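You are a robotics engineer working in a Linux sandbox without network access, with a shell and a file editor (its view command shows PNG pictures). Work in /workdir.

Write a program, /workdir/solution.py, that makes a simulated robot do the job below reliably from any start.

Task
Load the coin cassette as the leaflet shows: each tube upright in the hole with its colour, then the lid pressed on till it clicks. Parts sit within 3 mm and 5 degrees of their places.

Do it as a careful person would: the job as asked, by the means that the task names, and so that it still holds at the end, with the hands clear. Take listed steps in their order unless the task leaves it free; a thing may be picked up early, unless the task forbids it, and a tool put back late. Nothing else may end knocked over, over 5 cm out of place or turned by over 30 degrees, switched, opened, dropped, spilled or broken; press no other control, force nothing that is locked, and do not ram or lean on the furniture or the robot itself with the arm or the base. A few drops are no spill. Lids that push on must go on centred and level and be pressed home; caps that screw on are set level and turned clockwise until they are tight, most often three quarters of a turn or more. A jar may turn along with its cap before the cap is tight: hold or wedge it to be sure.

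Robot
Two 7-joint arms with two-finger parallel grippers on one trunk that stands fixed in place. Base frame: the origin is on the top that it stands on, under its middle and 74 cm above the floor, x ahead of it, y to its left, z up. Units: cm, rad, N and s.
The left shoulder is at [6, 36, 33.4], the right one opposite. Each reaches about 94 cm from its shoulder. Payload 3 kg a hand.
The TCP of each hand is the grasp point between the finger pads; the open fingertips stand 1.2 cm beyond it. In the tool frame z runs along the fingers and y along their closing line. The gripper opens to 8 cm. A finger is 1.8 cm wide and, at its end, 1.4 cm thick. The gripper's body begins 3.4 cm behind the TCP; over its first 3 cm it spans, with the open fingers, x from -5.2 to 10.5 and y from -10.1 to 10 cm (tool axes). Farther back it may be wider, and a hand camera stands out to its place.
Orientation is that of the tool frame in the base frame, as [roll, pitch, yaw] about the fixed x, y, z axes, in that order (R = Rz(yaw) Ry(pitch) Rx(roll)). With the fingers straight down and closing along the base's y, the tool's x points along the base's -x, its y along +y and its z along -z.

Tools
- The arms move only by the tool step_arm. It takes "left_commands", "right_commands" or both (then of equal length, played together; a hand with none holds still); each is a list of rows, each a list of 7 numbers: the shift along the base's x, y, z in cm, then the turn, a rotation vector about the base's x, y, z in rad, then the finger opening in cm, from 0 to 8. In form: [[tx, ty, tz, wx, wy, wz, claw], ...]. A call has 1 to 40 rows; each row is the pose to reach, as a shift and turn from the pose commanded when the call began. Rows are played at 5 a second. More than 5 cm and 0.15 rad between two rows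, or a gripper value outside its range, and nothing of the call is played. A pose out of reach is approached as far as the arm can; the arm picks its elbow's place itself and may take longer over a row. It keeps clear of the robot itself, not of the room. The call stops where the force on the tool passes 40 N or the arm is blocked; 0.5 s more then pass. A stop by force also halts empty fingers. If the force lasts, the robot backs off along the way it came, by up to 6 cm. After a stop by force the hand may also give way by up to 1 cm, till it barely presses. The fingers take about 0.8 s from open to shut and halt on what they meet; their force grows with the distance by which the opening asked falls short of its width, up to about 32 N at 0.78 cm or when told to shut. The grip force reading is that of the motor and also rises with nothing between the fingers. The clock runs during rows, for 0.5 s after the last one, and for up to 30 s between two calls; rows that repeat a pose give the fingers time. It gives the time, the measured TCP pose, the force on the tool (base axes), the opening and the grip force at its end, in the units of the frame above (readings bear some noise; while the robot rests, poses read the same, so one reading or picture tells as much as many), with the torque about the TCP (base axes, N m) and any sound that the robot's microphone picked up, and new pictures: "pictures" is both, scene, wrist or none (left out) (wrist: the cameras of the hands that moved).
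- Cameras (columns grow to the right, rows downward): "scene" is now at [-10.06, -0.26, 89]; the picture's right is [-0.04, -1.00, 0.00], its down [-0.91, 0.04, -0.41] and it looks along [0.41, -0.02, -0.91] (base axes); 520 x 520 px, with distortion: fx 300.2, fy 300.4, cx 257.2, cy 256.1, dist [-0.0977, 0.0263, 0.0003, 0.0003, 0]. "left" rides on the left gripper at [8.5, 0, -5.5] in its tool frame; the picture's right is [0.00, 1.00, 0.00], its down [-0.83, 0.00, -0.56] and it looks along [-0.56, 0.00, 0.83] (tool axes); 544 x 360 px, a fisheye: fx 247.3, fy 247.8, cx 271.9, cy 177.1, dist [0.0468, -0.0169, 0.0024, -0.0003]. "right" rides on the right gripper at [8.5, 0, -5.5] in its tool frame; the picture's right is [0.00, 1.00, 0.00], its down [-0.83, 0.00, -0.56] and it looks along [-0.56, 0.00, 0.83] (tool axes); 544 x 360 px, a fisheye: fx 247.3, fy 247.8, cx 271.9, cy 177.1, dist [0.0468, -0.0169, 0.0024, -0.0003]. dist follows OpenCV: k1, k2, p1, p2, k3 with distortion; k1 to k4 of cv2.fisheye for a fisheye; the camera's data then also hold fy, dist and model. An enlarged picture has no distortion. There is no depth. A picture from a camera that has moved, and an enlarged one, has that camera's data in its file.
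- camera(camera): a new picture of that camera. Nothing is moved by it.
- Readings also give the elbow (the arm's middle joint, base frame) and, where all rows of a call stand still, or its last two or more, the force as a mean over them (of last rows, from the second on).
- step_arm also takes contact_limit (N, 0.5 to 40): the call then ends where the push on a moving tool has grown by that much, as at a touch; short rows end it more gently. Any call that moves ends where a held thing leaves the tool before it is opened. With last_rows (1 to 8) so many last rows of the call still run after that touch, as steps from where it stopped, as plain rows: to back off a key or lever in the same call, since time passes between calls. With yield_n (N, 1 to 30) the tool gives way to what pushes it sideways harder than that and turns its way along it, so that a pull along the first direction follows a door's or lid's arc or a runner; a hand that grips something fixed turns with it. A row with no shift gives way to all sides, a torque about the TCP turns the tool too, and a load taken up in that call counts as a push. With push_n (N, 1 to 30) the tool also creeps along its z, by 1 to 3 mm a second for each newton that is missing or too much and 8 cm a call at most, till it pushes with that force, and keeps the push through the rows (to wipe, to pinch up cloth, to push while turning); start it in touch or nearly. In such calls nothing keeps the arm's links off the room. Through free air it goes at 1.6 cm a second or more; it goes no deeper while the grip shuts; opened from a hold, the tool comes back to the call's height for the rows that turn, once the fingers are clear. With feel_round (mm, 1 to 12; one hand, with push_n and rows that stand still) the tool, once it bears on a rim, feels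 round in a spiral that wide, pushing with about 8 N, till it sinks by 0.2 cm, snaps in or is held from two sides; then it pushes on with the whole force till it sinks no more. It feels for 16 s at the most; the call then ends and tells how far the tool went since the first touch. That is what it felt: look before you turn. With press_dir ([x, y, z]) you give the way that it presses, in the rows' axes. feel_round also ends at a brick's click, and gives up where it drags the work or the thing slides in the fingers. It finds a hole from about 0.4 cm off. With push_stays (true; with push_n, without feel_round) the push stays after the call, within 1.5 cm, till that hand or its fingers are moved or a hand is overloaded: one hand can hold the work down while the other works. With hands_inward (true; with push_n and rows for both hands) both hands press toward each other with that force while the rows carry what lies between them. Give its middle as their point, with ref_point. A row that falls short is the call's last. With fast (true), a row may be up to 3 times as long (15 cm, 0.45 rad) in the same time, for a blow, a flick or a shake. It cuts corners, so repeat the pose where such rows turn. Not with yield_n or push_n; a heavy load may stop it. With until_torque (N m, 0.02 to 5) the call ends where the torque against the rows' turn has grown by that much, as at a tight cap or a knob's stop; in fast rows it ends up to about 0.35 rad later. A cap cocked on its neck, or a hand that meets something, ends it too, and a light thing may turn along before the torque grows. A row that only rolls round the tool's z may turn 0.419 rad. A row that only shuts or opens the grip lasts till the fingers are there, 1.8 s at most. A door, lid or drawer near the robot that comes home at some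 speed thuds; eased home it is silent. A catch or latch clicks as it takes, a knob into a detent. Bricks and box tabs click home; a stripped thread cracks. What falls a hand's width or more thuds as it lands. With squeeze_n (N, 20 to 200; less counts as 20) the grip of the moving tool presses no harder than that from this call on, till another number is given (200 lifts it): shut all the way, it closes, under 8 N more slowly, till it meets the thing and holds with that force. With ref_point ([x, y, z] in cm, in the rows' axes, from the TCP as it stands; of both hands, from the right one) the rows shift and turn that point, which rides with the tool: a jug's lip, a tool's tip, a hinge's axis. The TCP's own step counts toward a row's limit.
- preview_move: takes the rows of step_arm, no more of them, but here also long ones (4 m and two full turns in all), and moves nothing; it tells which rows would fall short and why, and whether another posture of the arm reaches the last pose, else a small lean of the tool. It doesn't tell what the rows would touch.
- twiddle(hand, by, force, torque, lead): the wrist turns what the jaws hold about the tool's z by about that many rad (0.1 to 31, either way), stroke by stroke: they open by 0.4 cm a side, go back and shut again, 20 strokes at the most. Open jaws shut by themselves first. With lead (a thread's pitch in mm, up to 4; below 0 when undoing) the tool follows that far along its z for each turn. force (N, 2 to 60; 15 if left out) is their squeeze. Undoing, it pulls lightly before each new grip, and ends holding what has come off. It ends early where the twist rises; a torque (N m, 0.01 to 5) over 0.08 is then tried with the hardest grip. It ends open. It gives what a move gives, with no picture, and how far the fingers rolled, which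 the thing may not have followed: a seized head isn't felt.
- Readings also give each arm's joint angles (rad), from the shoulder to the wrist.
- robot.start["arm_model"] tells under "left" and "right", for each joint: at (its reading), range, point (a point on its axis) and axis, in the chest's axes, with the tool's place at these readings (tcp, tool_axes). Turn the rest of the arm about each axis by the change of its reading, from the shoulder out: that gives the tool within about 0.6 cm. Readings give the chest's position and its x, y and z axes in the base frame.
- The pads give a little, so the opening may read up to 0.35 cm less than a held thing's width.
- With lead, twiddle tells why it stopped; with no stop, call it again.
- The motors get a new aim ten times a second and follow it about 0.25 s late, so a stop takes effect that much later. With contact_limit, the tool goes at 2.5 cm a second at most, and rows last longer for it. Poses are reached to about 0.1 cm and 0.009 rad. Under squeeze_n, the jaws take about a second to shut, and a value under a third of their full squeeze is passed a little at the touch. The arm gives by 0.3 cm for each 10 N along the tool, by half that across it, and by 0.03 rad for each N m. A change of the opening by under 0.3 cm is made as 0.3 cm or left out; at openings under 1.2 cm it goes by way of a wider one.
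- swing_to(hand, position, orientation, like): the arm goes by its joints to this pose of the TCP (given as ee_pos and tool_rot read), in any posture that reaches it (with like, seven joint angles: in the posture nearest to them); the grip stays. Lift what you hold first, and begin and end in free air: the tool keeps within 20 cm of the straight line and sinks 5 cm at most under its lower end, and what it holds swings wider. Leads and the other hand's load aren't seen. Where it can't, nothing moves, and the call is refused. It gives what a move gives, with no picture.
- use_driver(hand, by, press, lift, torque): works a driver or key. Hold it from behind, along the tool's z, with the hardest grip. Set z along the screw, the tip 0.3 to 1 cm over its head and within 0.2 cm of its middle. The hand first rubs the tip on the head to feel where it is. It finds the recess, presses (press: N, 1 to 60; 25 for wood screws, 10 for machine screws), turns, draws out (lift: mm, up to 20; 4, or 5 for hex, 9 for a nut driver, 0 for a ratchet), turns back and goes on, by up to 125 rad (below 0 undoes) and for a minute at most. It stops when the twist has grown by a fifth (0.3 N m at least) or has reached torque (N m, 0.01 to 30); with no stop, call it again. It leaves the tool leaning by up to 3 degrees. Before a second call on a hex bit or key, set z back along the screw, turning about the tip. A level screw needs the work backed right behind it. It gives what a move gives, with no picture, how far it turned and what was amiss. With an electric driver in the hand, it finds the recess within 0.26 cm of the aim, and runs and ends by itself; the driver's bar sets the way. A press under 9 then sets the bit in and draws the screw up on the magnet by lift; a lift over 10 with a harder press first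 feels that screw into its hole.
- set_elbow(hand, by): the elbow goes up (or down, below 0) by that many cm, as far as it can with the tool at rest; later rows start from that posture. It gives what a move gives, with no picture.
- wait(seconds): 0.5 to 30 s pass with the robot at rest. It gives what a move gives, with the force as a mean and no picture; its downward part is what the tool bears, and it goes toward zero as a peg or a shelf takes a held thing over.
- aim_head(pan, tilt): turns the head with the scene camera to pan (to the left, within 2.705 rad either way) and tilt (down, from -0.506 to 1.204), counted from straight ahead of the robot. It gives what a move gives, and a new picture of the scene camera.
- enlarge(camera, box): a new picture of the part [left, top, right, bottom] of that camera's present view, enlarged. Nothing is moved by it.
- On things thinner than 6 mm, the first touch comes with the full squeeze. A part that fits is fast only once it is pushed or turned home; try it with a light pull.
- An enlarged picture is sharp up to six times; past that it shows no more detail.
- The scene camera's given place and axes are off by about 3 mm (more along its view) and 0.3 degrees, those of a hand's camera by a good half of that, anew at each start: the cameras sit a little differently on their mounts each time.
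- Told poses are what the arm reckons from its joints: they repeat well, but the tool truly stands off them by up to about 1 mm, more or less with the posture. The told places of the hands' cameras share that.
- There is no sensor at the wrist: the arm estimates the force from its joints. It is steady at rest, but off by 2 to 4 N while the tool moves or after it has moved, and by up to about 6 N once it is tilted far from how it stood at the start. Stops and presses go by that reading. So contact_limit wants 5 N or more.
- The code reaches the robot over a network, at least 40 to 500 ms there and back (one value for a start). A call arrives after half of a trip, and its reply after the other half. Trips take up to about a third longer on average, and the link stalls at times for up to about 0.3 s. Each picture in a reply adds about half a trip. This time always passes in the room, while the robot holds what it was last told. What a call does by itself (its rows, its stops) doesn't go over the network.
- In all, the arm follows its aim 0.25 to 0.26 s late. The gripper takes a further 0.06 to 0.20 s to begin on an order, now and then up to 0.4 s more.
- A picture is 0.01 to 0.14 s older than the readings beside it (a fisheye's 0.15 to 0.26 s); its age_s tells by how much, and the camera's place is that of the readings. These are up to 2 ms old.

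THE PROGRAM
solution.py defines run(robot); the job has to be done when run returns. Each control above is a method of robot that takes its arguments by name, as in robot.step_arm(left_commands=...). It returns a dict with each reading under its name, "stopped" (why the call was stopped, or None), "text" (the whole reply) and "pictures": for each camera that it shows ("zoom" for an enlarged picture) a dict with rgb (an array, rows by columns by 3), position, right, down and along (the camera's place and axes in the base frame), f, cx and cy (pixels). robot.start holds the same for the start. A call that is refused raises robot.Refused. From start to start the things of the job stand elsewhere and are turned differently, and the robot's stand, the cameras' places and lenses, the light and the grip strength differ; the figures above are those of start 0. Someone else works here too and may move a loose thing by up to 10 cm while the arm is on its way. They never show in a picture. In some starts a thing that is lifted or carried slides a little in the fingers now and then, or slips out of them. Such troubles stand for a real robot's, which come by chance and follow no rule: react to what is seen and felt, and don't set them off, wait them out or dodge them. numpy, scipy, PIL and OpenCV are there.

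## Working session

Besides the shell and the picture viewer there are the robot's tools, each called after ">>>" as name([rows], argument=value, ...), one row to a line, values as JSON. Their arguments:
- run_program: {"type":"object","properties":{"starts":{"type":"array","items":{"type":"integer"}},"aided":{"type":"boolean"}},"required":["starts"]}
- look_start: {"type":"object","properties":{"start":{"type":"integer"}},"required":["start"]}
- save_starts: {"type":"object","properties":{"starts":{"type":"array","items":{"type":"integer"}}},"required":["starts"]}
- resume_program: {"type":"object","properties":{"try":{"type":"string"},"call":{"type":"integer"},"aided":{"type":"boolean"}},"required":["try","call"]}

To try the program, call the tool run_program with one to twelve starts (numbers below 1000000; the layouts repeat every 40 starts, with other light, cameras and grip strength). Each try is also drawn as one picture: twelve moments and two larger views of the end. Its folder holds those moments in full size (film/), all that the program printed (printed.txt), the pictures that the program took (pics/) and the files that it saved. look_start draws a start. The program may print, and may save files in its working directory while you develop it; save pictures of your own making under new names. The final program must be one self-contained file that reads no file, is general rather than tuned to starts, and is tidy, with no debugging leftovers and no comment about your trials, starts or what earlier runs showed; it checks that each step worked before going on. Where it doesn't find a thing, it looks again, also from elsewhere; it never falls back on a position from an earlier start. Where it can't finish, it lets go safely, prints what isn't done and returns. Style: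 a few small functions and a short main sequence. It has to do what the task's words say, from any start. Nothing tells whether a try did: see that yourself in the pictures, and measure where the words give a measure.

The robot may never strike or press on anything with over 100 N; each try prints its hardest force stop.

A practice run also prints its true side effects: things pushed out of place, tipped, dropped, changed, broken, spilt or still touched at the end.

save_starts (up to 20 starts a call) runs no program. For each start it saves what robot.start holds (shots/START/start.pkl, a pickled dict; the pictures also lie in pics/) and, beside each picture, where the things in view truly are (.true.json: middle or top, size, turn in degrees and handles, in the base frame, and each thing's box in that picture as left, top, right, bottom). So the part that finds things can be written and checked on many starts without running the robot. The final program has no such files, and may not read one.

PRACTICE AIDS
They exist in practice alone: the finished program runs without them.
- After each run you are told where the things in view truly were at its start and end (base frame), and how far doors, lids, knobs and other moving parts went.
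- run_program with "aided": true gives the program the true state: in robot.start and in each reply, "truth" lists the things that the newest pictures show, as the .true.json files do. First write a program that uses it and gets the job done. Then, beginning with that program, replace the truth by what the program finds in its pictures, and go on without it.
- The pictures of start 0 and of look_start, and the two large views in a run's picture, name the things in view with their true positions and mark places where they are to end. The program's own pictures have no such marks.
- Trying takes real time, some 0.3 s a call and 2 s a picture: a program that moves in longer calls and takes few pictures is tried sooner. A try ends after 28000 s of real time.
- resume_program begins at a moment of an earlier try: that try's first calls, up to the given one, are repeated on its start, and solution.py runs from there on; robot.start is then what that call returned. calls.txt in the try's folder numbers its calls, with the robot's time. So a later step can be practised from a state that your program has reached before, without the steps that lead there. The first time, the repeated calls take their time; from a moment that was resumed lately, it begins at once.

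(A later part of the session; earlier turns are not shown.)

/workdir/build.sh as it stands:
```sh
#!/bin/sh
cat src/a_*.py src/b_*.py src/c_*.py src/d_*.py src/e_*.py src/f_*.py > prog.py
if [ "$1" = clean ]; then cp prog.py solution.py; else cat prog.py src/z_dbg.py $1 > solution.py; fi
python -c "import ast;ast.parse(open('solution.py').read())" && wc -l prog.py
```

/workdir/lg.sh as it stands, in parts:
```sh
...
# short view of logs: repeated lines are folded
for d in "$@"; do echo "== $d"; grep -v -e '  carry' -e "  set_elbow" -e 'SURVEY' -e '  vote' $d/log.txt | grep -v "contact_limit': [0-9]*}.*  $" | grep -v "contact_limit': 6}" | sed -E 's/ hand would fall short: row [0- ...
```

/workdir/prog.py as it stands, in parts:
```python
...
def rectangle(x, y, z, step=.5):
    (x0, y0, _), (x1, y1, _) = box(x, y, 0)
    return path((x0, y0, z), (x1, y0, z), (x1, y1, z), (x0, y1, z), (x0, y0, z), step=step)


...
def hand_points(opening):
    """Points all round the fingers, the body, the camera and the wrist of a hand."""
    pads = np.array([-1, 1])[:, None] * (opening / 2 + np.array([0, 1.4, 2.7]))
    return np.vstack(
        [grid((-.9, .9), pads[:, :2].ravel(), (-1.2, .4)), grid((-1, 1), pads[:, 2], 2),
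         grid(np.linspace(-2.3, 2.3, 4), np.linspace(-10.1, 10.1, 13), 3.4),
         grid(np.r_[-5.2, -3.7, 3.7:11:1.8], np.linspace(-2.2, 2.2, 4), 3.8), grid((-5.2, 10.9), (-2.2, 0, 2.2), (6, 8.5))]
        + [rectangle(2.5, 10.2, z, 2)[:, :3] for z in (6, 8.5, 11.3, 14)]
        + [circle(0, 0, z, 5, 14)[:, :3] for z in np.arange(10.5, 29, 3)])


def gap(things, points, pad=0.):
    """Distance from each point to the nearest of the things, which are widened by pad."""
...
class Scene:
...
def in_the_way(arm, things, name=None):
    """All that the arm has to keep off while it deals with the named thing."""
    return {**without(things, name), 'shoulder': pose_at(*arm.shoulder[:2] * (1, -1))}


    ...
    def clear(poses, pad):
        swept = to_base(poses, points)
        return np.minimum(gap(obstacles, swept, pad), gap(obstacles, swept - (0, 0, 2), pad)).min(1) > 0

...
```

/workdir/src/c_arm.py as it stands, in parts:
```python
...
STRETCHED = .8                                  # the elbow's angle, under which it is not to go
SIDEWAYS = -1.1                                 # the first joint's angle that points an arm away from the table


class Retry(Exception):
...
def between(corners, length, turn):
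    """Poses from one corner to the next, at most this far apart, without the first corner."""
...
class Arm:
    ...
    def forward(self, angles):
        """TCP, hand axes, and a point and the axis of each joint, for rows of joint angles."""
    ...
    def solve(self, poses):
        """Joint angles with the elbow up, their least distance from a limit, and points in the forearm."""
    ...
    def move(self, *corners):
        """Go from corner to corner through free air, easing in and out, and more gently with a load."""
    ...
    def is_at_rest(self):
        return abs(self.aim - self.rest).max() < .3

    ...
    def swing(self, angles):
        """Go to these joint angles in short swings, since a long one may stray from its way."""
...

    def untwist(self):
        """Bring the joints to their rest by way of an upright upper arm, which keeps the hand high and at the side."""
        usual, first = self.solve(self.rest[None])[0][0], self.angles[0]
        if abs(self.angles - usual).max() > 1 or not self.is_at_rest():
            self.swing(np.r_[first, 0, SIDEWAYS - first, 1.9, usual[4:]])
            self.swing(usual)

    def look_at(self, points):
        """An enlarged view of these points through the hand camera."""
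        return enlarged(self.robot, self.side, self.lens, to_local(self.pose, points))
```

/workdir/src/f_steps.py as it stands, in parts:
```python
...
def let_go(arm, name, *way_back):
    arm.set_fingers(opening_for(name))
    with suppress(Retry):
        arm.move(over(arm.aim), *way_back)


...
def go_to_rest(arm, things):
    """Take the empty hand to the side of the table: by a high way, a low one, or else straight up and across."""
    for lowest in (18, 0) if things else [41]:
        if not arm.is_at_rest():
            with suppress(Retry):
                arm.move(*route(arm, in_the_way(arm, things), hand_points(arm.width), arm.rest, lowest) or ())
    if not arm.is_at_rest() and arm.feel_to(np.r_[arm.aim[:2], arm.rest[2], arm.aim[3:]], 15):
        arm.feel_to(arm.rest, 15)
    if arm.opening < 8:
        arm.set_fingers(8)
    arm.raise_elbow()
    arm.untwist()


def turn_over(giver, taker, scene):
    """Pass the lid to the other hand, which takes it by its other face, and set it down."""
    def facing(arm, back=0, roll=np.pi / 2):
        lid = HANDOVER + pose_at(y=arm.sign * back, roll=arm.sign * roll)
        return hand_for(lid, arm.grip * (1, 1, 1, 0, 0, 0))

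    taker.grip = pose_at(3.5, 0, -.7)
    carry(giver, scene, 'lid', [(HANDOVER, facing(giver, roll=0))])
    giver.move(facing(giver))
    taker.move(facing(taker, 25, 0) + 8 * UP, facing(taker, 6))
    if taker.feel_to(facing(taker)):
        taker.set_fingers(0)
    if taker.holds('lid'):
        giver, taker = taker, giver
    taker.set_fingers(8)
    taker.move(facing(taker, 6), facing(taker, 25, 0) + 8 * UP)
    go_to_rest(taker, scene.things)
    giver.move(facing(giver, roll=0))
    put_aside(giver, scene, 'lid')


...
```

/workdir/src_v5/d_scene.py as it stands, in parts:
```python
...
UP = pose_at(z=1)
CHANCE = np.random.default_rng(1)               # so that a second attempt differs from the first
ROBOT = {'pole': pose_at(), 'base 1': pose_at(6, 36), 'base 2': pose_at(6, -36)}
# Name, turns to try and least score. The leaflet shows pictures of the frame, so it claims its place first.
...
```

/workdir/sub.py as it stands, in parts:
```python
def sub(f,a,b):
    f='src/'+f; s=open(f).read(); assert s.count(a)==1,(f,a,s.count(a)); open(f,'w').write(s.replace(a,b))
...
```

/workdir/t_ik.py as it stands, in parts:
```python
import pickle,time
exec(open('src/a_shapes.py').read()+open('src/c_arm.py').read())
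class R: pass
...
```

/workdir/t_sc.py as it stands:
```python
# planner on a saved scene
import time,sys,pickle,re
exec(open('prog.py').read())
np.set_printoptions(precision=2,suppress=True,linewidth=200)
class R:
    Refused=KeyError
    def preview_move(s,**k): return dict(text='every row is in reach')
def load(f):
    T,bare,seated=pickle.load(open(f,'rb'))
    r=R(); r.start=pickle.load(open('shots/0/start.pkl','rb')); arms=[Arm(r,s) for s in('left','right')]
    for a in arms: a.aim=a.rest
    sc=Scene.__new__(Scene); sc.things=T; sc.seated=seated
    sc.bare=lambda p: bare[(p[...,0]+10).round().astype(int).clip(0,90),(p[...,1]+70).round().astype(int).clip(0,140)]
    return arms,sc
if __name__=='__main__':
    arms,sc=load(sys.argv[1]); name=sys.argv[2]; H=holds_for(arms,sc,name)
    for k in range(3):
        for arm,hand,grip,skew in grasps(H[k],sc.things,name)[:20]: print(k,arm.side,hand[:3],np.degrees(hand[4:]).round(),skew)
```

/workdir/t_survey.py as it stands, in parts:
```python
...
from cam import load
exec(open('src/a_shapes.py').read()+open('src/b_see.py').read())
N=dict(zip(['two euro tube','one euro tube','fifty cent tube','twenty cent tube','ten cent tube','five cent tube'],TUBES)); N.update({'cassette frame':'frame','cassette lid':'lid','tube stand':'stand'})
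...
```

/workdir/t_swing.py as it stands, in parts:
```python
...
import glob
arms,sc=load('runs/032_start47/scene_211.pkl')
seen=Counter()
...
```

```bash
cd /workdir; grep LEANT runs/042*/log.txt | grep -v 'first touch'; sed -n '/PLAN lid/,$p' runs/042_start173/log.txt | grep -v -e swing | sed -E 's/SURVEY.*(lid [^)]*\)).*/SURVEY \1/; s/there.*grip//' | cut -c1-220 | tail -50
```

```text
[460 1233s] SURVEY lid 6.18 (21.3,-1.1,0.8 p0 y209)
[464 1246s] PLAN lid left  [ 0.   0.  -0.7  0.   0.   0. ] top 19 SEAT 
[464 1246s]   carry [21.28 -1.1   8.    0.    0.    3.65] [28.06 -0.3  18.9   0.    0.    1.49] [28.06 -0.3  18.9   0.    0.    1.49]
[468 1253s]   set_elbow left 11.0 [3.19, 27.69, 64.9] [-0.1, -0.2, 1.3, 2.7, 0.4, 0.5, 1.4] 
[469 1258s]   fit lid [21.279, -1.099, 0.8, 0.0, 0.0, 3.646] -> [21.497, -1.244, 0.964, 0.0, 0.0, 3.645] q [0.87, 0.87, 0.87, 0.87, 0.87, 0.87, 0.87, 0.87, 0.87, 0.87] col 0.83
[472 1263s]   step left {'contact_limit': 8} [21.55, -1.25, 1.51] F [2.5, -2.2, -0.4] w 6.59  
[477 1274s]   step left {'contact_limit': 15} [28.04, -0.29, 18.91] F [1.8, 0.7, -4.3] w 4.16  
[478 1280s]   fit frame [41.116, -1.331, 0.0, 0.0, 0.0, 4.634] -> [40.944, -1.33, 0.04, 0.001, -0.0, 4.629] q [0.63, 0.63, 0.63, 0.63, 0.63, 0.63, 0.63, 0.63, 0.63, 0.63] col 1.03
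[479 1287s]   fit lid [0.0, 0.0, -0.7, 0.0, 0.0, 0.0] -> [-0.056, 0.285, -0.558, -0.0, -0.001, 0.001] q [0.75, 0.75, 0.4, 0.37, 0.37, 0.37] col 0.21
[483 1299s]   step left {'contact_limit': 8} [41.61, -1.39, 13.37] F [-1.3, 1.6, 8.0] w 4.16  
[484 1305s]   step left {'contact_limit': 22} [41.61, -1.4, 13.36] F [1.0, 1.7, -2.0] w 4.16 stopped in row 11 (left hand): the force on the tool changed by as much as was asked; the  
[485 1310s]   step left {'contact_limit': 32} [41.62, -1.37, 13.35] F [3.0, 1.0, 0.3] w 4.16 stopped in row 16 (left hand): the force on the tool changed by as much as was asked; the  
[488 1321s]   fit frame [40.944, -1.33, 0.04, 0.001, -0.0, 4.629] -> [40.952, -1.339, 0.079, 0.002, -0.001, 4.628] q [0.65, 0.65, 0.65, 0.66, 0.65, 0.66, 0.65, 0.65, 0.65, 0.65] col 1.03
[489 1327s]   fit lid [-0.056, 0.285, -0.558, -0.0, -0.001, 0.001] -> [-0.046, 0.242, -0.515, -0.0, -0.003, 0.0] q [0.77, 0.76, 0.77, 0.43, 0.39, 0.3] col 0.21
[493 1339s]   step left {'contact_limit': 8} [41.55, -1.36, 13.31] F [1.3, 1.3, -1.4] w 4.16 stopped in row 21 (left hand): the force on the tool changed by as much as was asked; the  
[494 1343s]   step left {'contact_limit': 22} [41.6, -1.36, 13.3] F [2.0, 0.7, -0.4] w 4.16 stopped in row 12 (left hand): the force on the tool changed by as much as was asked; the  
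[495 1350s]   step left {'contact_limit': 32} [41.62, -1.35, 13.29] F [1.8, -1.3, -1.5] w 4.16 stopped in row 17 (left hand): the force on the tool changed by as much as was asked; the  
[500 1360s]   step left {'contact_limit': 15} [34.93, 0.33, 26.49] F [1.6, -0.4, -2.7] w 4.13  
[504 1376s]   step right {'contact_limit': 8} [38.46, -0.64, 26.03] F [-2.9, -0.1, 1.5] w 7.97  
[508 1385s] RETRY the left hand fell short
[512 1396s]   step right {'contact_limit': 15} [23.97, 7.73, 7.5] F [0.6, 0.3, 1.7] w 4.19  
[514 1401s]   step right {'contact_limit': 6} [23.97, 7.71, 1.47] F [-0.8, -0.2, 1.3] w 4.19  
[518 1405s]   preview left hand would fall short: row 2, 3, 4, 5 (row 2: joint 6, 7 at its end (1 is at the shoulder); short by 18.8 cm and 0.646 rad; another posture of the arm reac
[519 1405s]   preview left hand would fall short: row 2, 3, 4, 5, 6 (row 2: joint 6, 7 at its end (1 is at the shoulder); short by 16.7 cm and 0.489 rad; another posture of the arm r
[520 1406s]   preview left hand would fall short: row 1, 2, 3, 4, 5, 6 (row 1: joint 6, 7 at its end (1 is at the shoulder); short by 3.8 cm and 0.0 rad; another posture of the arm r
[521 1406s]   preview left hand would fall short: row 1, 2, 3, 4, 5, 6 (row 1: joint 6, 7 at its end (1 is at the shoulder); short by 12.7 cm and 0.0 rad; another posture of the arm 
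[522 1406s]   preview left hand would fall short: row 2, 3, 4, 5 (row 2: joint 6, 7 at its end (1 is at the shoulder); short by 18.8 cm and 0.646 rad; another posture of the arm reac
[523 1406s]   preview left hand would fall short: row 2, 3, 4, 5, 6 (row 2: joint 6, 7 at its end (1 is at the shoulder); short by 16.7 cm and 0.489 rad; another posture of the arm r
[524 1407s]   preview left hand would fall short: row 1, 2, 3, 4, 5, 6 (row 1: joint 6, 7 at its end (1 is at the shoulder); short by 3.8 cm and 0.0 rad; another posture of the arm r
[525 1407s]   preview left hand would fall short: row 1, 2, 3, 4, 5, 6 (row 1: joint 6, 7 at its end (1 is at the shoulder); short by 12.7 cm and 0.0 rad; another posture of the arm 
[526 1408s]   step left {'contact_limit': 15} [34.71, 11.01, 28.16] F [0.9, 1.1, 1.0] w 6.59  
[528 1409s]   set_elbow left 8.7 [20.22, 54.29, 56.4] [-1.3, 0.7, 1.3, 2.7, -2.0, -0.6, 2.1] 
[543 1425s]   set_elbow right 16.8 [-2.92, -34.21, 64.79] [-0.5, -0.5, -0.3, 2.3, -0.1, 1.4, -2.4] 
[557 1470s] SURVEY lid 5.95 (20.8,5.9,0.8 p0 y211)
[561 1484s] PLAN lid right  [ 0.   0.  -0.7  0.   0.   0. ] top 19 SEAT 
[561 1484s]   carry [20.79  5.93  8.    0.    0.    3.67] [28.05 -0.29 18.9   0.    0.    4.64] [28.05 -0.29 18.9   0.    0.    4.64]
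[565 1489s]   set_elbow right 8.8 [3.2, -24.49, 63.81] [-0.6, -0.2, 1.9, 2.6, 0.4, 0.5, 0.4] 
[566 1494s]   fit lid [20.794, 5.933, 0.8, 0.0, 0.0, 3.675] -> [20.684, 5.681, 0.939, 0.0, 0.0, 3.671] q [0.86, 0.86, 0.86, 0.86, 0.86, 0.86, 0.86, 0.86, 0.86, 0.86] col 0.83
[569 1500s]   step right {'contact_limit': 8} [20.62, 5.7, 1.51] F [-1.4, -1.0, 0.8] w 6.59  
[574 1507s]   step right {'contact_limit': 15} [28.01, -0.34, 18.9] F [-0.9, -0.9, -0.7] w 4.16  
[575 1514s]   fit frame [41.115, -1.29, 0.0, 0.0, 0.0, 4.636] -> [41.618, -1.587, 0.079, 0.001, 0.0, 4.632] q [0.57, 0.57, 0.57, 0.49, 0.57, 0.57, 0.35, 0.57, 0.57, 0.49] col 0.87
[576 1521s]   fit lid [0.0, 0.0, -0.7, 0.0, 0.0, 0.0] -> [-0.169, 0.304, -0.538, -0.0, 0.004, -0.002] q [0.45, 0.75, 0.45, 0.42, 0.36, 0.37] col 0.43
[580 1530s]   step right {'contact_limit': 8} [41.63, -1.74, 14.12] F [-1.2, 1.2, 0.4] w 4.16 stopped in row 19 (right hand): the force on the tool changed by as much as was asked; the 
[581 1535s]   step right {'push_n': 10, 'press_dir': [0, 0, -1], 'feel_round': 3} [41.55, -1.67, 13.45] F [0.3, -1.9, 1.3] w 4.16 stopped in row 6 (right hand): it sank and bears again, or is held from two sides; the com
[581 1535s]   LEANT step_arm the right tool went since the first touch: [-0.1, 0.02, -0.57]
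[582 1538s]   step right {'contact_limit': 22} [41.58, -1.63, 13.43] F [-0.5, -3.7, 9.5] w 4.16 stopped in row 9 (right hand): the force on the tool changed by as much as was asked; the  
[583 1543s]   step right {'contact_limit': 32} [41.55, -1.66, 13.34] F [-2.1, -0.2, 2.2] w 4.16 stopped in row 16 (right hand): the force on the tool changed by as much as was asked; the snap
[591 1551s]   set_elbow right 20 [-12.92, -48.51, 56.9] [-2.8, 0.9, 2.2, 2.3, -0.5, 1.6, -1.9] 
[600 1575s] SURVEY lid inf (41.5,-1.3,12.7 p0 y266)
[600 1575s] END
```

```bash
cd /workdir && grep -E '^\[(52[6-9]|53[0-9]|54[0-2]) ' runs/042_start173/log.txt | cut -c1-150; sed -n '500,528p' runs/042_start173/calls.txt | cut -c1-100; cat > t_sw2.py <<'EOF'
from t_sc import *
arms,sc=load('runs/032_start47/scene_211.pkl')
a=arms[0]; g=a.solve(a.rest[None])[0][0]
q=np.array([-1.3, 0.7, 1.3, 2.7, -2.0, -0.6, 2.1]); A=np.r_[q[0],0,-1.1-q[0],1.9,g[4:]]
Q=np.r_[[q],between([q,A,g],.3,.5)]; tcp,hand,P,_=a.forward(Q); pts=hand_points(8)@hand.swapaxes(1,2)+tcp[:,None]
for t,p in zip(tcp,pts): print(t.round(),p[:,0].max().round(),p[:,2].min().round())
EOF
python t_sw2.py
```

```text
[526 1408s]   step left {'contact_limit': 15} [34.71, 11.01, 28.16] F [0.9, 1.1, 1.0] w 6.59  
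[528 1409s]   set_elbow left 8.7 [20.22, 54.29, 56.4] [-1.3, 0.7, 1.3, 2.7, -2.0, -0.6, 2.1] 
[529 1410s]   swing_to left 0 [19.69, 52.29, 58.2] [-1.2, 0.6, 1.1, 2.6, -1.7, -0.4, 1.5] 
[530 1411s]   swing_to left 0 [18.8, 51.41, 59.19] [-1.2, 0.5, 1.0, 2.5, -1.4, -0.1, 0.9] 
[531 1412s]   swing_to left 0 [17.92, 50.4, 60.21] [-1.2, 0.4, 0.8, 2.4, -1.2, 0.1, 0.3] 
[532 1413s]   swing_to left 0 [16.6, 49.51, 61.2] [-1.2, 0.3, 0.7, 2.3, -0.9, 0.4, -0.2] 
[533 1414s]   swing_to left 0 [15.01, 48.4, 62.28] [-1.2, 0.3, 0.6, 2.2, -0.7, 0.7, -0.8] 
[534 1415s]   swing_to left 0 [13.42, 46.89, 63.31] [-1.2, 0.2, 0.4, 2.1, -0.4, 0.9, -1.4] 
[535 1415s]   swing_to left 0 [11.41, 45.39, 64.2] [-1.3, 0.1, 0.4, 2.0, -0.2, 1.2, -2.0] 
[536 1416s]   swing_to left 0 [9.69, 43.4, 64.99] [-1.4, 0.0, 0.3, 1.9, 0.1, 1.4, -2.5] 
[537 1417s]   swing_to left 0 [1.09, 30.7, 65.21] [-0.9, -0.5, -0.0, 2.3, 0.1, 1.4, -2.5] 
500 1096.0 s step_arm
501 1101.1 s step_arm
502 1106.2 s step_arm
503 1111.2 s step_arm
504 1114.3 s step_arm
505 1116.0 s step_arm
506 1118.5 s step_arm
507 1121.1 s step_arm
508 1123.2 s step_arm
509 1124.7 s step_arm
510 1125.9 s preview_move
511 1131.2 s step_arm
512 1132.3 s step_arm
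513 1133.9 s step_arm
514 1137.8 s step_arm
515 1139.5 s step_arm
516 1141.6 s step_arm
517 1142.9 s step_arm
518 1143.1 s preview_move
519 1143.4 s preview_move
520 1143.7 s preview_move
521 1143.9 s preview_move
522 1144.2 s preview_move
523 1144.4 s preview_move
524 1144.7 s preview_move
525 1144.9 s preview_move
526 1146.0 s step_arm
527 1147.5 s step_arm
528 1148.5 s set_elbow
[34. 12. 28.] 40.0 20.0
[43. 16. 24.] 47.0 17.0
[50. 23. 20.] 54.0 15.0
[56. 33. 17.] 59.0 13.0
[58. 43. 15.] 61.0 13.0
[58. 54. 15.] 62.0 12.0
[55. 64. 16.] 61.0 13.0
[51. 71. 18.] 58.0 15.0
[46. 77. 21.] 55.0 19.0
[41. 81. 25.] 52.0 23.0
[37. 82. 29.] 49.0 27.0
[33. 82. 33.] 45.0 31.0
[31. 81. 38.] 42.0 37.0
[31. 76. 40.] 42.0 39.0
[31. 71. 42.] 41.0 40.0
[30. 66. 42.] 40.0 41.0
```

```bash
cd /workdir && cat > e.py <<'EOF'
from sub import *
between('c_arm.py', '    def untwist(self):', '    def look_at(self, points):', '''    def untwist(self, obstacles):
        """Bring the joints to their rest, by way of an upright upper arm or another posture that keeps the hand clear."""
        def clearance(via):
            tcp, hand = self.forward(np.r_[np.linspace(self.angles, via, 12)[1:], np.linspace(via, usual, 12)])[:2]
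            return gap(obstacles, hand_points(8) @ hand.swapaxes(1, 2) + tcp[:, None] - (0, 0, 6)).min()

        usual, first = self.solve(self.rest[None])[0][0], self.angles[0]
        if abs(self.angles - usual).max() > 1 or not self.is_at_rest():
            others = (self.angles + usual) / 2 + CHANCE.normal(size=(300, 7)) * np.linspace(.2, .9, 300)[:, None]
            vias = [np.r_[first, 0, SIDEWAYS - first, 1.9, usual[4:]], *others.clip(*(self.model['range'] + (.2, -.2)).T)]
            self.swing(next(via for least in (8, 4, 1, -np.inf) for via in vias if clearance(via) > least))
            self.swing(usual)

''')
sub('d_scene.py', '''CHANCE = np.random.default_rng(1)               # so that a second attempt differs from the first
''', '')
sub('c_arm.py', '''points an arm away from the table
''', '''points an arm away from the table
CHANCE = np.random.default_rng(1)               # so that a second attempt differs from the first
''')
sub('f_steps.py', 'arm.untwist()', 'arm.untwist(in_the_way(arm, things))')
sub('f_steps.py', '''    taker.move(facing(taker, 6), facing(taker, 25, 0) + 8 * UP)
''', '''    with suppress(Retry):
        taker.move(facing(taker, 6), facing(taker, 25, 0) + 8 * UP)
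''')
EOF
python e.py && ./build.sh; cat t_sc.py; cat > t_sw2.py <<'EOF'
from t_sc import *
import glob,time
for f in ('runs/042_start173/scene_460.pkl',sorted(glob.glob('runs/038_start85/scene_*'))[0],sorted(glob.glob('runs/042_start132/scene_*'))[0]):
  arms,sc=load(f)
  for k,q in ((0,[-1.3, 0.7, 1.3, 2.7, -2.0, -0.6, 2.1]),(1,[-1.3, 0.7, 1.3, 2.7, -2.0, -0.6, 2.1]),(0,[-2.85,.9,2.25,2.3,-.5,1.6,-1.9]),(1,[-2.85,.9,2.25,2.3,-.5,1.6,-1.9]),(0,[-1.1,-0.3,2.5,2.3,0.3,0.7,-2.])):
    a=arms[k]; a.angles=q=np.array(q); W=[q]; a.swing=W.append; t=time.time(); a.untwist(in_the_way(a,sc.things))
    Q=between(W,.05,.05); tcp,hand,P,_=a.forward(Q); pts=hand_points(8)@hand.swapaxes(1,2)+tcp[:,None]
    print(k,W[1].round(1),'x %.0f..%.0f y %.0f z %.0f..%.0f gap %.1f  %.1fs'%(pts[...,0].min(),pts[...,0].max(),abs(pts[...,1]).max(),pts[...,2].min(),pts[...,2].max(),gap(in_the_way(a,sc.things),pts).min(),time.time()-t))
EOF
OMP_NUM_THREADS=1 python t_sw2.py
```

```text
1236 prog.py
# planner on a saved scene
import time,sys,pickle,re
exec(open('prog.py').read())
np.set_printoptions(precision=2,suppress=True,linewidth=200)
class R:
    Refused=KeyError
    def preview_move(s,**k): return dict(text='every row is in reach')
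def load(f):
    T,bare,seated=pickle.load(open(f,'rb'))
    r=R(); r.start=pickle.load(open('shots/0/start.pkl','rb')); arms=[Arm(r,s) for s in('left','right')]
    for a in arms: a.aim=a.rest
    sc=Scene.__new__(Scene); sc.things=T; sc.seated=seated
    sc.bare=lambda p: bare[(p[...,0]+10).round().astype(int).clip(0,90),(p[...,1]+70).round().astype(int).clip(0,140)]
    return arms,sc
if __name__=='__main__':
    arms,sc=load(sys.argv[1]); name=sys.argv[2]; H=holds_for(arms,sc,name)
    for k in range(3):
        for arm,hand,grip,skew in grasps(H[k],sc.things,name)[:20]: print(k,arm.side,hand[:3],np.degrees(hand[4:]).round(),skew)
0 [-2.  -0.7  0.6  1.7 -0.6  0.9  0.2] x 14..65 y 88 z 18..97 gap 9.7  1.8s
1 [-1.9 -0.2  0.1  2.6 -0.   0.5  0.4] x -11..56 y 91 z 10..71 gap 5.6  3.5s
0 [-2.8  0.   1.8  1.9  0.1  1.4 -2.5] x 20..44 y 94 z 33..71 gap 20.0  0.0s
1 [-2.8  0.   1.8  1.9  0.1  1.4 -2.5] x 20..44 y 94 z 33..71 gap 20.0  0.0s
0 [-0.7 -0.2  1.   2.   0.7  1.4 -3. ] x 12..65 y 78 z 13..71 gap 1.7  2.8s
0 [-1.6  0.   0.5  2.4 -0.9  0.6 -0.4] x 18..55 y 91 z 11..71 gap 4.7  1.9s
1 [-1.3  0.   0.2  1.9  0.1  1.4 -2.5] x 20..62 y 94 z 12..71 gap -5.1  8.5s
0 [-2.8  0.   1.8  1.9  0.1  1.4 -2.5] x 20..44 y 94 z 33..71 gap 20.0  0.0s
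1 [-2.8  0.   1.8  1.9  0.1  1.4 -2.5] x 20..44 y 94 z 33..71 gap 20.0  0.0s
0 [-1.3  0.4  1.9  2.8  2.7  2.3 -2.1] x 5..55 y 78 z 12..71 gap 1.5  7.3s
0 [-0.1 -0.1  0.9  2.  -1.6  0.1 -1.4] x 20..71 y 78 z 18..73 gap 3.4  6.5s
1 [-1.5 -0.   1.   2.1 -1.1  0.6  0. ] x 20..67 y 81 z 18..71 gap 7.3  2.2s
0 [-2.8  0.   1.8  1.9  0.1  1.4 -2.5] x 20..44 y 94 z 33..71 gap 20.0  0.0s
1 [-2.8  0.   1.8  1.9  0.1  1.4 -2.5] x 20..44 y 94 z 33..71 gap 20.0  0.0s
0 [-0.2 -0.5  0.2  1.3  0.6  1.2 -2.5] x 11..58 y 78 z 13..113 gap 1.2  4.3s
```

>>> run_program(starts=[146,148,165,170,177,189])

```text
start 146: the program ran to its end; ended at 696 s after 317 calls; force stops 0; side effects: none; picture: runs/043_start146/film.png
truly, at the start (base frame, cm): cassette frame middle [33.9, -5.2, 6.4], turned 171.0 degrees; two euro tube middle [37.0, -31.1, 5.9], turned -171.0 degrees; one euro tube middle [15.2, 6.2, 5.3], turned -14.0 degrees; fifty cent tube middle [43.9, -39.8, 5.3], turned 64.0 degrees; twenty cent tube middle [42.0, 13.7, 6.0], turned -88.0 degrees; ten cent tube middle [39.3, -21.8, 6.0], turned -112.0 degrees; five cent tube middle [44.0, 18.0, 6.0], turned -99.0 degrees; cassette lid middle [22.1, -28.9, 0.8], turned 78.0 degrees; leaflet middle [62.1, -14.3, 13.3], turned -90.0 degrees; tube stand middle [44.0, 18.0, 1.4], turned -116.0 degrees; tube stand middle [38.2, -26.5, 1.4], turned -103.0 degrees
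truly, at the end (base frame, cm): cassette frame middle [33.9, -5.2, 6.4], turned 171.0 degrees; two euro tube middle [43.3, -7.1, 6.5], turned 33.0 degrees; one euro tube middle [39.5, -6.5, 6.5], turned 79.0 degrees; fifty cent tube middle [35.7, -5.9, 6.5], turned -127.0 degrees; twenty cent tube middle [32.0, -5.3, 6.5], turned -162.0 degrees; ten cent tube middle [28.2, -4.7, 6.5], turned 121.0 degrees; five cent tube middle [24.5, -4.1, 6.5], turned -47.0 degrees; cassette lid middle [33.9, -5.6, 12.7], turned 171.0 degrees
done

start 148: the program ran to its end; ended at 600 s after 278 calls; force stops 0; side effects: none; picture: runs/043_start148/film.png
truly, at the start (base frame, cm): cassette frame middle [35.9, -10.0, 6.4], turned -90.0 degrees; two euro tube middle [47.8, -10.8, 5.3], turned -62.0 degrees; one euro tube middle [28.1, -3.7, 5.3], turned -161.0 degrees; fifty cent tube middle [45.9, -36.0, 5.3], turned 8.0 degrees; twenty cent tube middle [43.4, 11.1, 6.0], turned -53.0 degrees; ten cent tube middle [33.0, -34.0, 6.0], turned -132.0 degrees; five cent tube middle [42.7, 15.9, 6.0], turned -64.0 degrees; cassette lid middle [15.7, -13.9, 0.8], turned 92.0 degrees; leaflet middle [62.5, -10.1, 13.3], turned -90.0 degrees; tube stand middle [42.7, 15.9, 1.4], turned -81.0 degrees; tube stand middle [30.4, -38.0, 1.4], turned -123.0 degrees
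truly, at the end (base frame, cm): cassette frame middle [35.9, -10.0, 6.4], turned -90.0 degrees; two euro tube middle [36.3, -0.5, 6.5], turned 47.0 degrees; one euro tube middle [36.3, -4.3, 6.5], turned 89.0 degrees; fifty cent tube middle [36.3, -8.1, 6.5], turned -59.0 degrees; twenty cent tube middle [36.3, -11.9, 6.5], turned -66.0 degrees; ten cent tube middle [36.3, -15.7, 6.5], turned 32.0 degrees; five cent tube middle [36.3, -19.4, 6.5], turned 169.0 degrees; cassette lid middle [36.3, -10.0, 12.7], turned 90.0 degrees
done

start 165: the program ran to its end; ended at 1695 s after 752 calls; force stops 0; side effects: none; picture: runs/043_start165/film.png
truly, at the start (base frame, cm): cassette frame middle [25.2, -14.5, 6.4], turned 68.0 degrees; two euro tube middle [1.1, -16.0, 5.3], turned -53.0 degrees; one euro tube middle [28.1, 17.2, 5.3], turned 91.0 degrees; fifty cent tube middle [33.0, -33.3, 5.3], turned 180.0 degrees; twenty cent tube middle [10.8, 6.9, 6.0], turned -71.0 degrees; ten cent tube middle [22.4, -34.2, 6.0], turned -99.0 degrees; five cent tube middle [11.6, 11.7, 6.0], turned -82.0 degrees; cassette lid middle [10.3, -13.0, 0.8], turned -82.0 degrees; leaflet middle [47.5, -19.4, 13.3], turned -88.0 degrees; tube stand middle [22.4, -39.0, 1.4], turned -90.0 degrees
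truly, at the end (base frame, cm): cassette frame middle [25.2, -14.5, 6.4], turned 68.0 degrees; two euro tube middle [21.2, -23.2, 6.5], turned -44.0 degrees; one euro tube middle [22.7, -19.6, 6.5], turned 169.0 degrees; fifty cent tube middle [24.1, -16.1, 6.5], turned 44.0 degrees; twenty cent tube middle [25.5, -12.6, 6.5], turned -174.0 degrees; ten cent tube middle [27.0, -9.1, 6.5], turned -70.0 degrees; five cent tube middle [28.4, -5.6, 6.5], turned 108.0 degrees; cassette lid middle [24.8, -14.4, 12.7], turned 68.0 degrees
stopped in row 12 (right hand): the held thing left the tool; the commanded pose is now the measured one
stopped in row 9 (left hand): the held thing left the tool; the commanded pose is now the measured one
lid: the fingers did not get it
done

start 170: the program ran to its end; ended at 837 s after 358 calls; force stops 2, the hardest at 53 N; side effects: none; picture: runs/043_start170/film.png
truly, at the start (base frame, cm): cassette frame middle [24.9, -6.5, 6.4], turned -92.0 degrees; two euro tube middle [36.4, -11.8, 5.3], turned -3.0 degrees; one euro tube middle [27.3, 16.9, 5.3], turned -165.0 degrees; fifty cent tube middle [5.2, -14.6, 5.3], turned 72.0 degrees; twenty cent tube middle [36.3, 18.2, 6.0], turned -55.0 degrees; ten cent tube middle [30.9, -28.7, 6.0], turned -108.0 degrees; five cent tube middle [35.7, 23.0, 6.0], turned -66.0 degrees; cassette lid middle [14.8, -4.1, 0.8], turned -94.0 degrees; leaflet middle [51.9, -11.8, 13.3], turned -92.0 degrees; tube stand middle [35.7, 23.0, 1.4], turned -83.0 degrees
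truly, at the end (base frame, cm): cassette frame middle [24.9, -6.5, 6.4], turned -92.0 degrees; two euro tube middle [25.7, 2.9, 6.5], turned 85.0 degrees; one euro tube middle [25.5, -0.9, 6.5], turned 59.0 degrees; fifty cent tube middle [25.4, -4.6, 6.5], turned 92.0 degrees; twenty cent tube middle [25.2, -8.5, 6.5], turned -50.0 degrees; ten cent tube middle [25.0, -12.3, 6.5], turned -1.0 degrees; five cent tube middle [24.9, -16.1, 6.5], turned -23.0 degrees; cassette lid middle [25.3, -6.6, 12.7], turned -92.0 degrees
lid: something is in the way of the fingers
done

start 177: the program ran to its end; ended at 698 s after 339 calls; force stops 0; side effects: none; picture: runs/043_start177/film.png
truly, at the start (base frame, cm): cassette frame middle [45.5, 2.6, 6.4], turned 85.0 degrees; two euro tube middle [48.1, -36.3, 5.3], turned 30.0 degrees; one euro tube middle [22.7, 28.8, 5.3], turned -107.0 degrees; fifty cent tube middle [16.7, -28.7, 5.3], turned -52.0 degrees; twenty cent tube middle [26.0, 3.5, 6.0], turned -41.0 degrees; ten cent tube middle [35.3, -29.8, 6.0], turned -90.0 degrees; five cent tube middle [24.3, 8.0, 6.0], turned -52.0 degrees; cassette lid middle [23.6, -9.2, 0.8], turned 1.0 degrees; leaflet middle [62.2, -10.0, 13.3], turned -90.0 degrees; tube stand middle [36.1, -34.5, 1.4], turned -81.0 degrees
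truly, at the end (base frame, cm): cassette frame middle [45.5, 2.6, 6.4], turned 85.0 degrees; two euro tube middle [44.3, -6.8, 6.5], turned 64.0 degrees; one euro tube middle [44.6, -3.1, 6.5], turned -1.0 degrees; fifty cent tube middle [45.0, 0.7, 6.5], turned -103.0 degrees; twenty cent tube middle [45.2, 4.5, 6.5], turned -70.0 degrees; ten cent tube middle [45.6, 8.4, 6.5], turned 68.0 degrees; five cent tube middle [45.9, 12.2, 6.5], turned 35.0 degrees; cassette lid middle [45.1, 2.7, 12.7], turned -94.0 degrees
done

start 189: the program ran to its end; ended at 1511 s after 648 calls; force stops 0; side effects: none; picture: runs/043_start189/film.png
truly, at the start (base frame, cm): cassette frame middle [33.8, -15.0, 6.4], turned -74.0 degrees; two euro tube middle [12.3, -22.2, 5.3], turned 179.0 degrees; one euro tube middle [22.3, 2.8, 5.3], turned 145.0 degrees; fifty cent tube middle [38.7, -39.9, 5.3], turned -15.0 degrees; twenty cent tube middle [37.4, 5.3, 6.0], turned -58.0 degrees; five cent tube middle [37.1, 10.0, 6.0], turned -69.0 degrees; cassette lid middle [19.7, -15.4, 0.8], turned -90.0 degrees; leaflet middle [56.3, -12.2, 13.3], turned -84.0 degrees; masking tape middle [60.8, -63.0, 1.3], turned -90.0 degrees; tube stand middle [37.1, 10.0, 1.4], turned -86.0 degrees; tube stand middle [20.2, -40.0, 1.4], turned -68.0 degrees
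truly, at the end (base frame, cm): cassette frame middle [33.8, -15.0, 6.4], turned -74.0 degrees; two euro tube middle [31.6, -5.8, 6.5], turned -151.0 degrees; one euro tube middle [32.6, -9.4, 6.5], turned -17.0 degrees; fifty cent tube middle [33.7, -13.0, 6.5], turned -4.0 degrees; twenty cent tube middle [34.7, -16.7, 6.5], turned -50.0 degrees; ten cent tube middle [35.8, -20.4, 6.5], turned 17.0 degrees; five cent tube middle [36.8, -24.0, 6.5], turned -105.0 degrees; cassette lid middle [34.2, -14.9, 12.7], turned -74.0 degrees
stopped in row 7 (right hand): the held thing left the tool; the commanded pose is now the measured one
stopped in row 6 (left hand): the held thing left the tool; the commanded pose is now the measured one
stopped in row 1 (left hand): the held thing left the tool; the commanded pose is now the measured one
done
```

```bash
cd /workdir; grep LEANT runs/043*/log.txt | grep -v 'first touch'; sed -n '/PLAN lid/,$p' runs/043_start170/log.txt | grep -v -e swing | sed -E 's/SURVEY.*(lid [^)]*\)).*/SURVEY \1/' | cut -c1-260 | tail -40; grep stopped runs/043_start170/log.txt | grep -v 'changed by' | cut -c1-220
```

```text
[265 734s] PLAN lid left there [30.   66.   42.    0.    0.15  1.57] [44.   40.   42.    0.   -0.17  1.96] [14.61  6.84 18.    0.   -0.5   2.36] [14.61  6.84 14.    0.   -0.5   2.36] grip [-8.56  7.57  1.61  0.    0.5  -0.86] top 14 DRAG [16.07  8.09  1.49]
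[265 734s]   carry [14.61  6.84  3.48  0.   -0.5   2.36] [15.57 19.3   3.48  0.   -0.5   2.36] [15.57 19.3  14.    0.   -0.5   2.36]
[269 741s]   set_elbow left 5.4 [2.49, 28.7, 64.98] [0.1, -0.2, 1.2, 2.7, 0.4, 1.0, 0.1] 
[270 750s]   fit lid [15.113, -4.376, 0.8, 0.0, 0.0, 1.494] -> [14.928, -4.155, 0.381, 0.0, 0.0, 1.499] q [0.74, 0.74, 0.74, 0.74, 0.74, 0.74, 0.74, 0.74, 0.74, 0.74] col 0.77
[272 755s]   step left {'contact_limit': 8} [14.37, 7.07, 4.59] F [-3.1, 0.8, -2.2] w 0.04 stopped in row 21 (left hand): the force on the tool passed its limit at 53 N (the reading 
[272 755s] RETRY lid: something is in the way of the fingers
[278 765s]   set_elbow left 1.8 [-1.98, 33.3, 64.99] [-0.6, -0.5, -0.3, 2.3, -0.0, 1.4, -2.4] 
[292 824s] SURVEY lid 6.17 (15.1,-4.4,0.8 p0 y266)
[299 853s] PLAN lid right there [ 30.   -66.    42.     0.     0.15   4.71] [ 32.   -40.    42.     0.    -0.17   3.67] [14.52  6.8  18.    0.   -0.5   2.62] [14.52  6.8  14.    0.   -0.5   2.62] grip [-6.62  9.38  0.56  0.    0.5   2.02] top 14 DRAG [16.2  10
[299 853s]   carry [14.52  6.8   3.48  0.   -0.5   2.62] [15.62 21.76  3.48  0.   -0.5   2.62] [15.62 21.76 14.    0.   -0.5   2.62]
[303 868s]   fit lid [15.093, -4.365, 0.8, 0.0, 0.0, 4.639] -> [14.534, -3.836, 0.606, 0.0, 0.0, 4.641] q [0.82, 0.82, 0.82, 0.82, 0.82, 0.82, 0.82, 0.82, 0.82, 0.82] col 0.72
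[305 874s]   step right {'contact_limit': 8} [13.99, 7.28, 3.79] F [-0.4, -0.3, 2.2] w 0.0  
[306 875s]   step right {'contact_limit': 6} [13.96, 7.24, 3.14] F [-0.3, -0.4, 1.1] w 0.34 stopped in row 9 (right hand): the force on the tool passed its limit at 40 N (the reading 
[307 877s]   step right {'push_n': 8, 'press_dir': [0, 0, -1]} [14.01, 7.18, 3.1] F [-1.0, -0.2, 1.5] w 0.0  
[308 884s]   step right {'push_n': 8, 'press_dir': [0, 0, -1]} [15.1, 22.21, 3.08] F [-2.0, -2.7, 7.3] w 0.0  
[310 887s]   step right {'contact_limit': 15} [15.06, 22.22, 17.02] F [-0.7, -0.5, 1.6] w 0.0  
[323 931s] SURVEY lid 3.18 (16.3,10.8,0.8 p0 y266)
[327 941s] PLAN lid right there [ 30.   -66.    42.     0.     0.15   4.71] [ 32.   -40.    42.     0.     0.08   4.68] [16.26 10.79 18.    0.    0.    4.64] [16.26 10.79 14.    0.    0.    4.64] grip [ 0.   0.  -0.7  0.   0.   0. ] top 19 SEAT 
[327 941s]   carry [16.26 10.79 18.    0.    0.    4.64] [39.08 -7.32 18.9   0.    0.    4.67] [39.08 -7.32 18.9   0.    0.    4.67]
[331 954s]   fit lid [16.262, 10.795, 0.8, 0.0, 0.0, 4.644] -> [15.977, 10.806, 0.472, 0.0, 0.0, 4.64] q [0.85, 0.85, 0.85, 0.85, 0.85, 0.85, 0.85, 0.85, 0.85, 0.85] col 0.75
[334 960s]   step right {'contact_limit': 8} [16.03, 10.8, 1.47] F [0.2, 0.5, 2.1] w 6.57  
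[339 970s]   step right {'contact_limit': 15} [39.12, -7.37, 18.89] F [-0.2, 0.1, -1.1] w 4.14  
[340 976s]   fit frame [25.187, -6.772, 0.0, 0.0, 0.0, 4.673] -> [24.937, -6.838, -0.374, 0.001, -0.003, 4.674] q [0.6, 0.61, 0.61, 0.61, 0.61, 0.62, 0.61, 0.61, 0.61, 0.6] col 0.75
[341 983s]   fit lid [0.0, 0.0, -0.7, 0.0, 0.0, 0.0] -> [0.038, -0.068, -0.934, -0.0, -0.026, -0.002] q [0.49, 0.52, 0.49, 0.49, 0.41, 0.35] col 0.34
[345 996s]   step right {'contact_limit': 8} [25.42, -6.85, 13.92] F [-0.6, 1.0, 2.2] w 4.14 stopped in row 20 (right hand): the force on the tool changed by as much as was asked; the 
[346 1006s]   step right {'push_n': 10, 'press_dir': [0, 0, -1], 'feel_round': 3} [25.22, -6.79, 13.45] F [4.2, -0.9, 2.9] w 4.14 stopped in row 6 (right hand): it sank and bears again, or is held from two sides; the com 
[346 1006s]   LEANT step_arm the right tool went since the first touch: [-0.19, 0.03, -0.4]
[347 1010s]   step right {'contact_limit': 22} [25.27, -6.83, 13.35] F [-0.5, 1.6, 1.9] w 4.14 stopped in row 11 (right hand): the force on the tool changed by as much as was asked; the snap
[354 1019s]   set_elbow right 2.5 [-1.9, -33.1, 65.0] [-0.6, -0.5, -0.3, 2.3, -0.0, 1.4, -2.4] 
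[358 1047s] SURVEY lid inf (25.7,-6.8,12.7 p0 y267)
[358 1047s] END
[272 755s]   step left {'contact_limit': 8} [14.37, 7.07, 4.59] F [-3.1, 0.8, -2.2] w 0.04 stopped in row 21 (left hand): the force on the tool passed its limit at 53 N (the reading 
[306 875s]   step right {'contact_limit': 6} [13.96, 7.24, 3.14] F [-0.3, -0.4, 1.1] w 0.34 stopped in row 9 (right hand): the force on the tool passed its limit at 40 N (the reading 
[346 1006s]   step right {'push_n': 10, 'press_dir': [0, 0, -1], 'feel_round': 3} [25.22, -6.79, 13.45] F [4.2, -0.9, 2.9] w 4.14 stopped in row 6 (right hand): it sank and bears again, or is held from two sides; the com
```

```bash
cd /workdir && cat t_plan.py; ls *.pkl; cat > e.py <<'EOF'
from sub import *
sub('a_shapes.py', '[rectangle(2.5, 10.2, z, 2)[:, :3] for z in (6, 8.5, 11.3, 14)]', '[rectangle(2.6, 10.2, z, 1.6)[:, :3] for z in (5.5, 7, 8.5, 10, 11.5, 14)]')
EOF
python e.py && ./build.sh; python -c "
from prog import *
print(len(hand_points(8)))"
```

```text
import time,sys,pickle
exec(open('prog.py').read())
np.set_printoptions(precision=1,suppress=True,linewidth=200)
class R:
    Refused=KeyError
    def preview_move(s,**k): assert len(list(k.values())[0])<=40; return dict(text='every row is in reach')
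C=pickle.load(open('scenes.pkl','rb'))
def setup(st,flip=False):
    r=R(); r.start=pickle.load(open(f'shots/{st}/start.pkl','rb')); arms=[Arm(r,s) for s in('left','right')]
    for a in arms: a.aim=a.rest
    sc=Scene.__new__(Scene); sc.things={k:v.copy() for k,v in C[st][0].items()}; sc.seated=[]
    sc.bare=lambda p: C[st][1][(p[...,0]+10).round().astype(int).clip(0,90),(p[...,1]+70).round().astype(int).clip(0,140)] | (gap({k:v for k,v in C[st][0].items() if k in SEATS},p*(1,1,0)+(0,0,.5))<2)
    if flip:
        for n in TUBES:
            if abs(sc.things[n][4])>.1: sc.things[n]=sc.things[n]-pose_at(pitch=np.pi)
    return arms,sc
def solve_one(arms,sc,n):
    s=''
    for it in range(6):
        try: m=plan(arms,sc,n)
        except Retry as e: return s+f'**{n} FAIL {sc.things[n][[0,1,5]]} '
        s+=f"{m.name[0]}{m.arm.side[0].upper()}"+(f"DRAG({sc.things[m.name][:2].round().astype(int)}>{m.end[:2].astype(int)})" if m.kind==DRAG else f"z{max(p[2] for p in m.onward):.0f}"+('t'*int(abs(m.grip[4])>.1) if m.kind==SEAT else f"(g{np.degrees(m.grip[4]):.0f} {sc.things[m.name][:2].round().astype(int)})"))+' '
        sc.things[m.name]=m.end
        if m.kind==SEAT: return s
    return s+'**LOOP '
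def simulate(st,flip=False):
    arms,sc=setup(st,flip); s=f'{st}{"f"*flip}: '; T=time.time()
    for n in SEATS:
        s+=solve_one(arms,sc,n); sc.things[n]=seat_of(n,sc.things['frame']); sc.seated.append(n)
    print(s,f'{time.time()-T:.0f}s',flush=True)
if __name__=='__main__':
    for st in map(int,sys.argv[1:]) if sys.argv[1:] else sorted(C): simulate(st)
scenes.pkl
1236 prog.py
414
```

```bash
cd /workdir && export OMP_NUM_THREADS=1; (timeout 560 python t_plan.py $(seq 0 2 28) > /tmp/p0.txt 2>&1 & timeout 560 python t_plan.py $(seq 1 2 29) > /tmp/p1.txt 2>&1; wait); sort -n /tmp/p0.txt /tmp/p1.txt | cut -c1-210
```

```text
0: pRz15 yRz15 gRz15(g75 [ 12 -25]) gRz15 oLz15 bLz15 rLz15 lLz19  5s
1: pRz15 yRz15 gRz22 oLz15 bLz18 rRz15 lRz8(g30 [ 16 -21]) lRz19  11s
2: pRz15 yRz15 gRz15 oRz18 bLz15 rRz15 lLz19  4s
3: pRz15(g55 [ 23 -37]) pRz15 yRz15 gRz15(g40 [ 29 -49]) gRz15 oRz15 bLz15 rRz15 lLz18(g0 [ 21 -20]) lLz19  10s
4: pRz15 yLz12(g90 [51 13]) yLz14(g75 [54 36]) yLz15 gRz15 oLz15 bRz15(g48 [ 31 -36]) bRz15 rLz15 lLz19  29s
5: pLz15 yRz16t gLz15 oRz16t bRz23(g65 [ 22 -34]) bRz23 rRz15 lLz18(g15 [ 10 -13]) lLz19  56s
6: pRz14(g65 [ 22 -36]) pRz15 yRz15 gRz14(g75 [ 17 -45]) gRz15 oRz15 bRz18 rRz15 lLz19  8s
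7: pRz15(g-48 [ 19 -32]) pRz15 yLz15 gRz16t oLz15 bLz23 rLz15 lRz8(g0 [24 12]) lLz19  17s
8: pRz15(g75 [ 21 -31]) pRz18 yLz15 gRz18(g40 [ 29 -49]) gRz15 oLz15 bLz15 rLz15 lLDRAG([  8 -16]>[ 14 -13]) lLz19  41s
9: pRz15(g-55 [ 18 -28]) pRz18 yLz14(g55 [25 31]) yLz22 gLz15 oRz15 bRz15 rRz15 lRz19  18s
10: pRz15 yRz15 gLz15 oRz15 bLz15 rRz16t lLDRAG([15 -3]>[12  1]) lRz15(g30 [13  1]) lLz19  22s
11: pLz15 yRz15 gRz18 oRz15 bLz15 rRz15 lLz19  3s
12: pRz15 yLz14(g55 [19 24]) yLz15 gRz15 oLz18 bLz15 rLz22 lRz19  29s
13: pRz8(g-90 [ 44 -30]) pRz14(g75 [ 48 -45]) pRz15 yRz15 gRz14(g75 [ 10 -24]) gRz15 oLz15 bLz15 rRz15 lLz19  14s
14: pLz41(g75 [ 26 -21]) pRz15 yLz18 gLz15 oRz15 bRz15 rRz15 lRz12(g0 [15 16]) lRz19  10s
15: pRz15 yRz15 gRz14(g-40 [ 26 -51]) gRz15 oRz15 bRz15(g-55 [ 21 -31]) bRz15 rRz18 lLz19  9s
16: pRz14(g-40 [ 12 -50]) pRz18 yRz15 gLz15 oLz15 bRz15(g-55 [ 22 -34]) bRz15 rLz15 lRz12(g30 [16  1]) lRz19  10s
17: pRz15 yLz14(g65 [23 29]) yRz15 gRz14(g-55 [ 17 -29]) gRz15 oRz15 bLz15 rRz15 lLz19  9s
18: pLz15 yRz15 gRz15 oRz15 bRz15(g55 [ 29 -32]) bRz18 rRz15 lLz12(g30 [14 -4]) lRz19  9s
19: pLz15 yRz15 gRz23(g-48 [ 15 -27]) gRz18 oRz15 bLz18 rRz16t lLDRAG([16 -9]>[13 -4]) lLz18(g-15 [13 -4]) lLz19  39s
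20: pRz15(g65 [ 26 -34]) pRz18 yRz15 gRz18 oLz15 bLz15 rLz15 lLz19  8s
21: pRz23 yRz15 gLz15 oLz15 bLz15 rLz15 lLz19  10s
22: pRz23 yLz15(g48 [28 48]) yLz18 gLz15 oLz15 bLz15 rLz22 lRz12(g0 [13 18]) lRz19  24s
23: pRz18(g-40 [ 24 -35]) pLz15 yLz15 gRz18(g75 [ 19 -39]) gLz23 oRz15 bLz15 rRz15 lLz19  20s
24: pRz23 yRz12(g105 [ 8 12]) yRz15(g75 [39 21]) yRz15 gRz15 oRz15 bLz15 rRz15 lLz19  19s
25: pRz23 yLz14(g65 [18 27]) yRz18 gRz14(g-40 [ 29 -43]) gRz15 oRz15 bLz15 rRz15 lRz18(g30 [ 21 -22]) lLz19  15s
26: pLz15 yRz15 gRz23 oLz15 bLz15 rLz15 lRz8(g30 [ 22 -28]) lRz19  13s
27: pLz15 yRz15 gRz15(g65 [ 20 -45]) gRz15 oLz15 bRz16t rLz15 lLz19  6s
28: pRz15 yLz15 gRz15 oLz15 bLz18 rLz15 lLz19  3s
29: pRz23(g65 [ 12 -22]) pRz18 yRz15 gRz18 oLz15 bRz15(g75 [ 18 -35]) bRz18 rLz15 lLz19  30s
```

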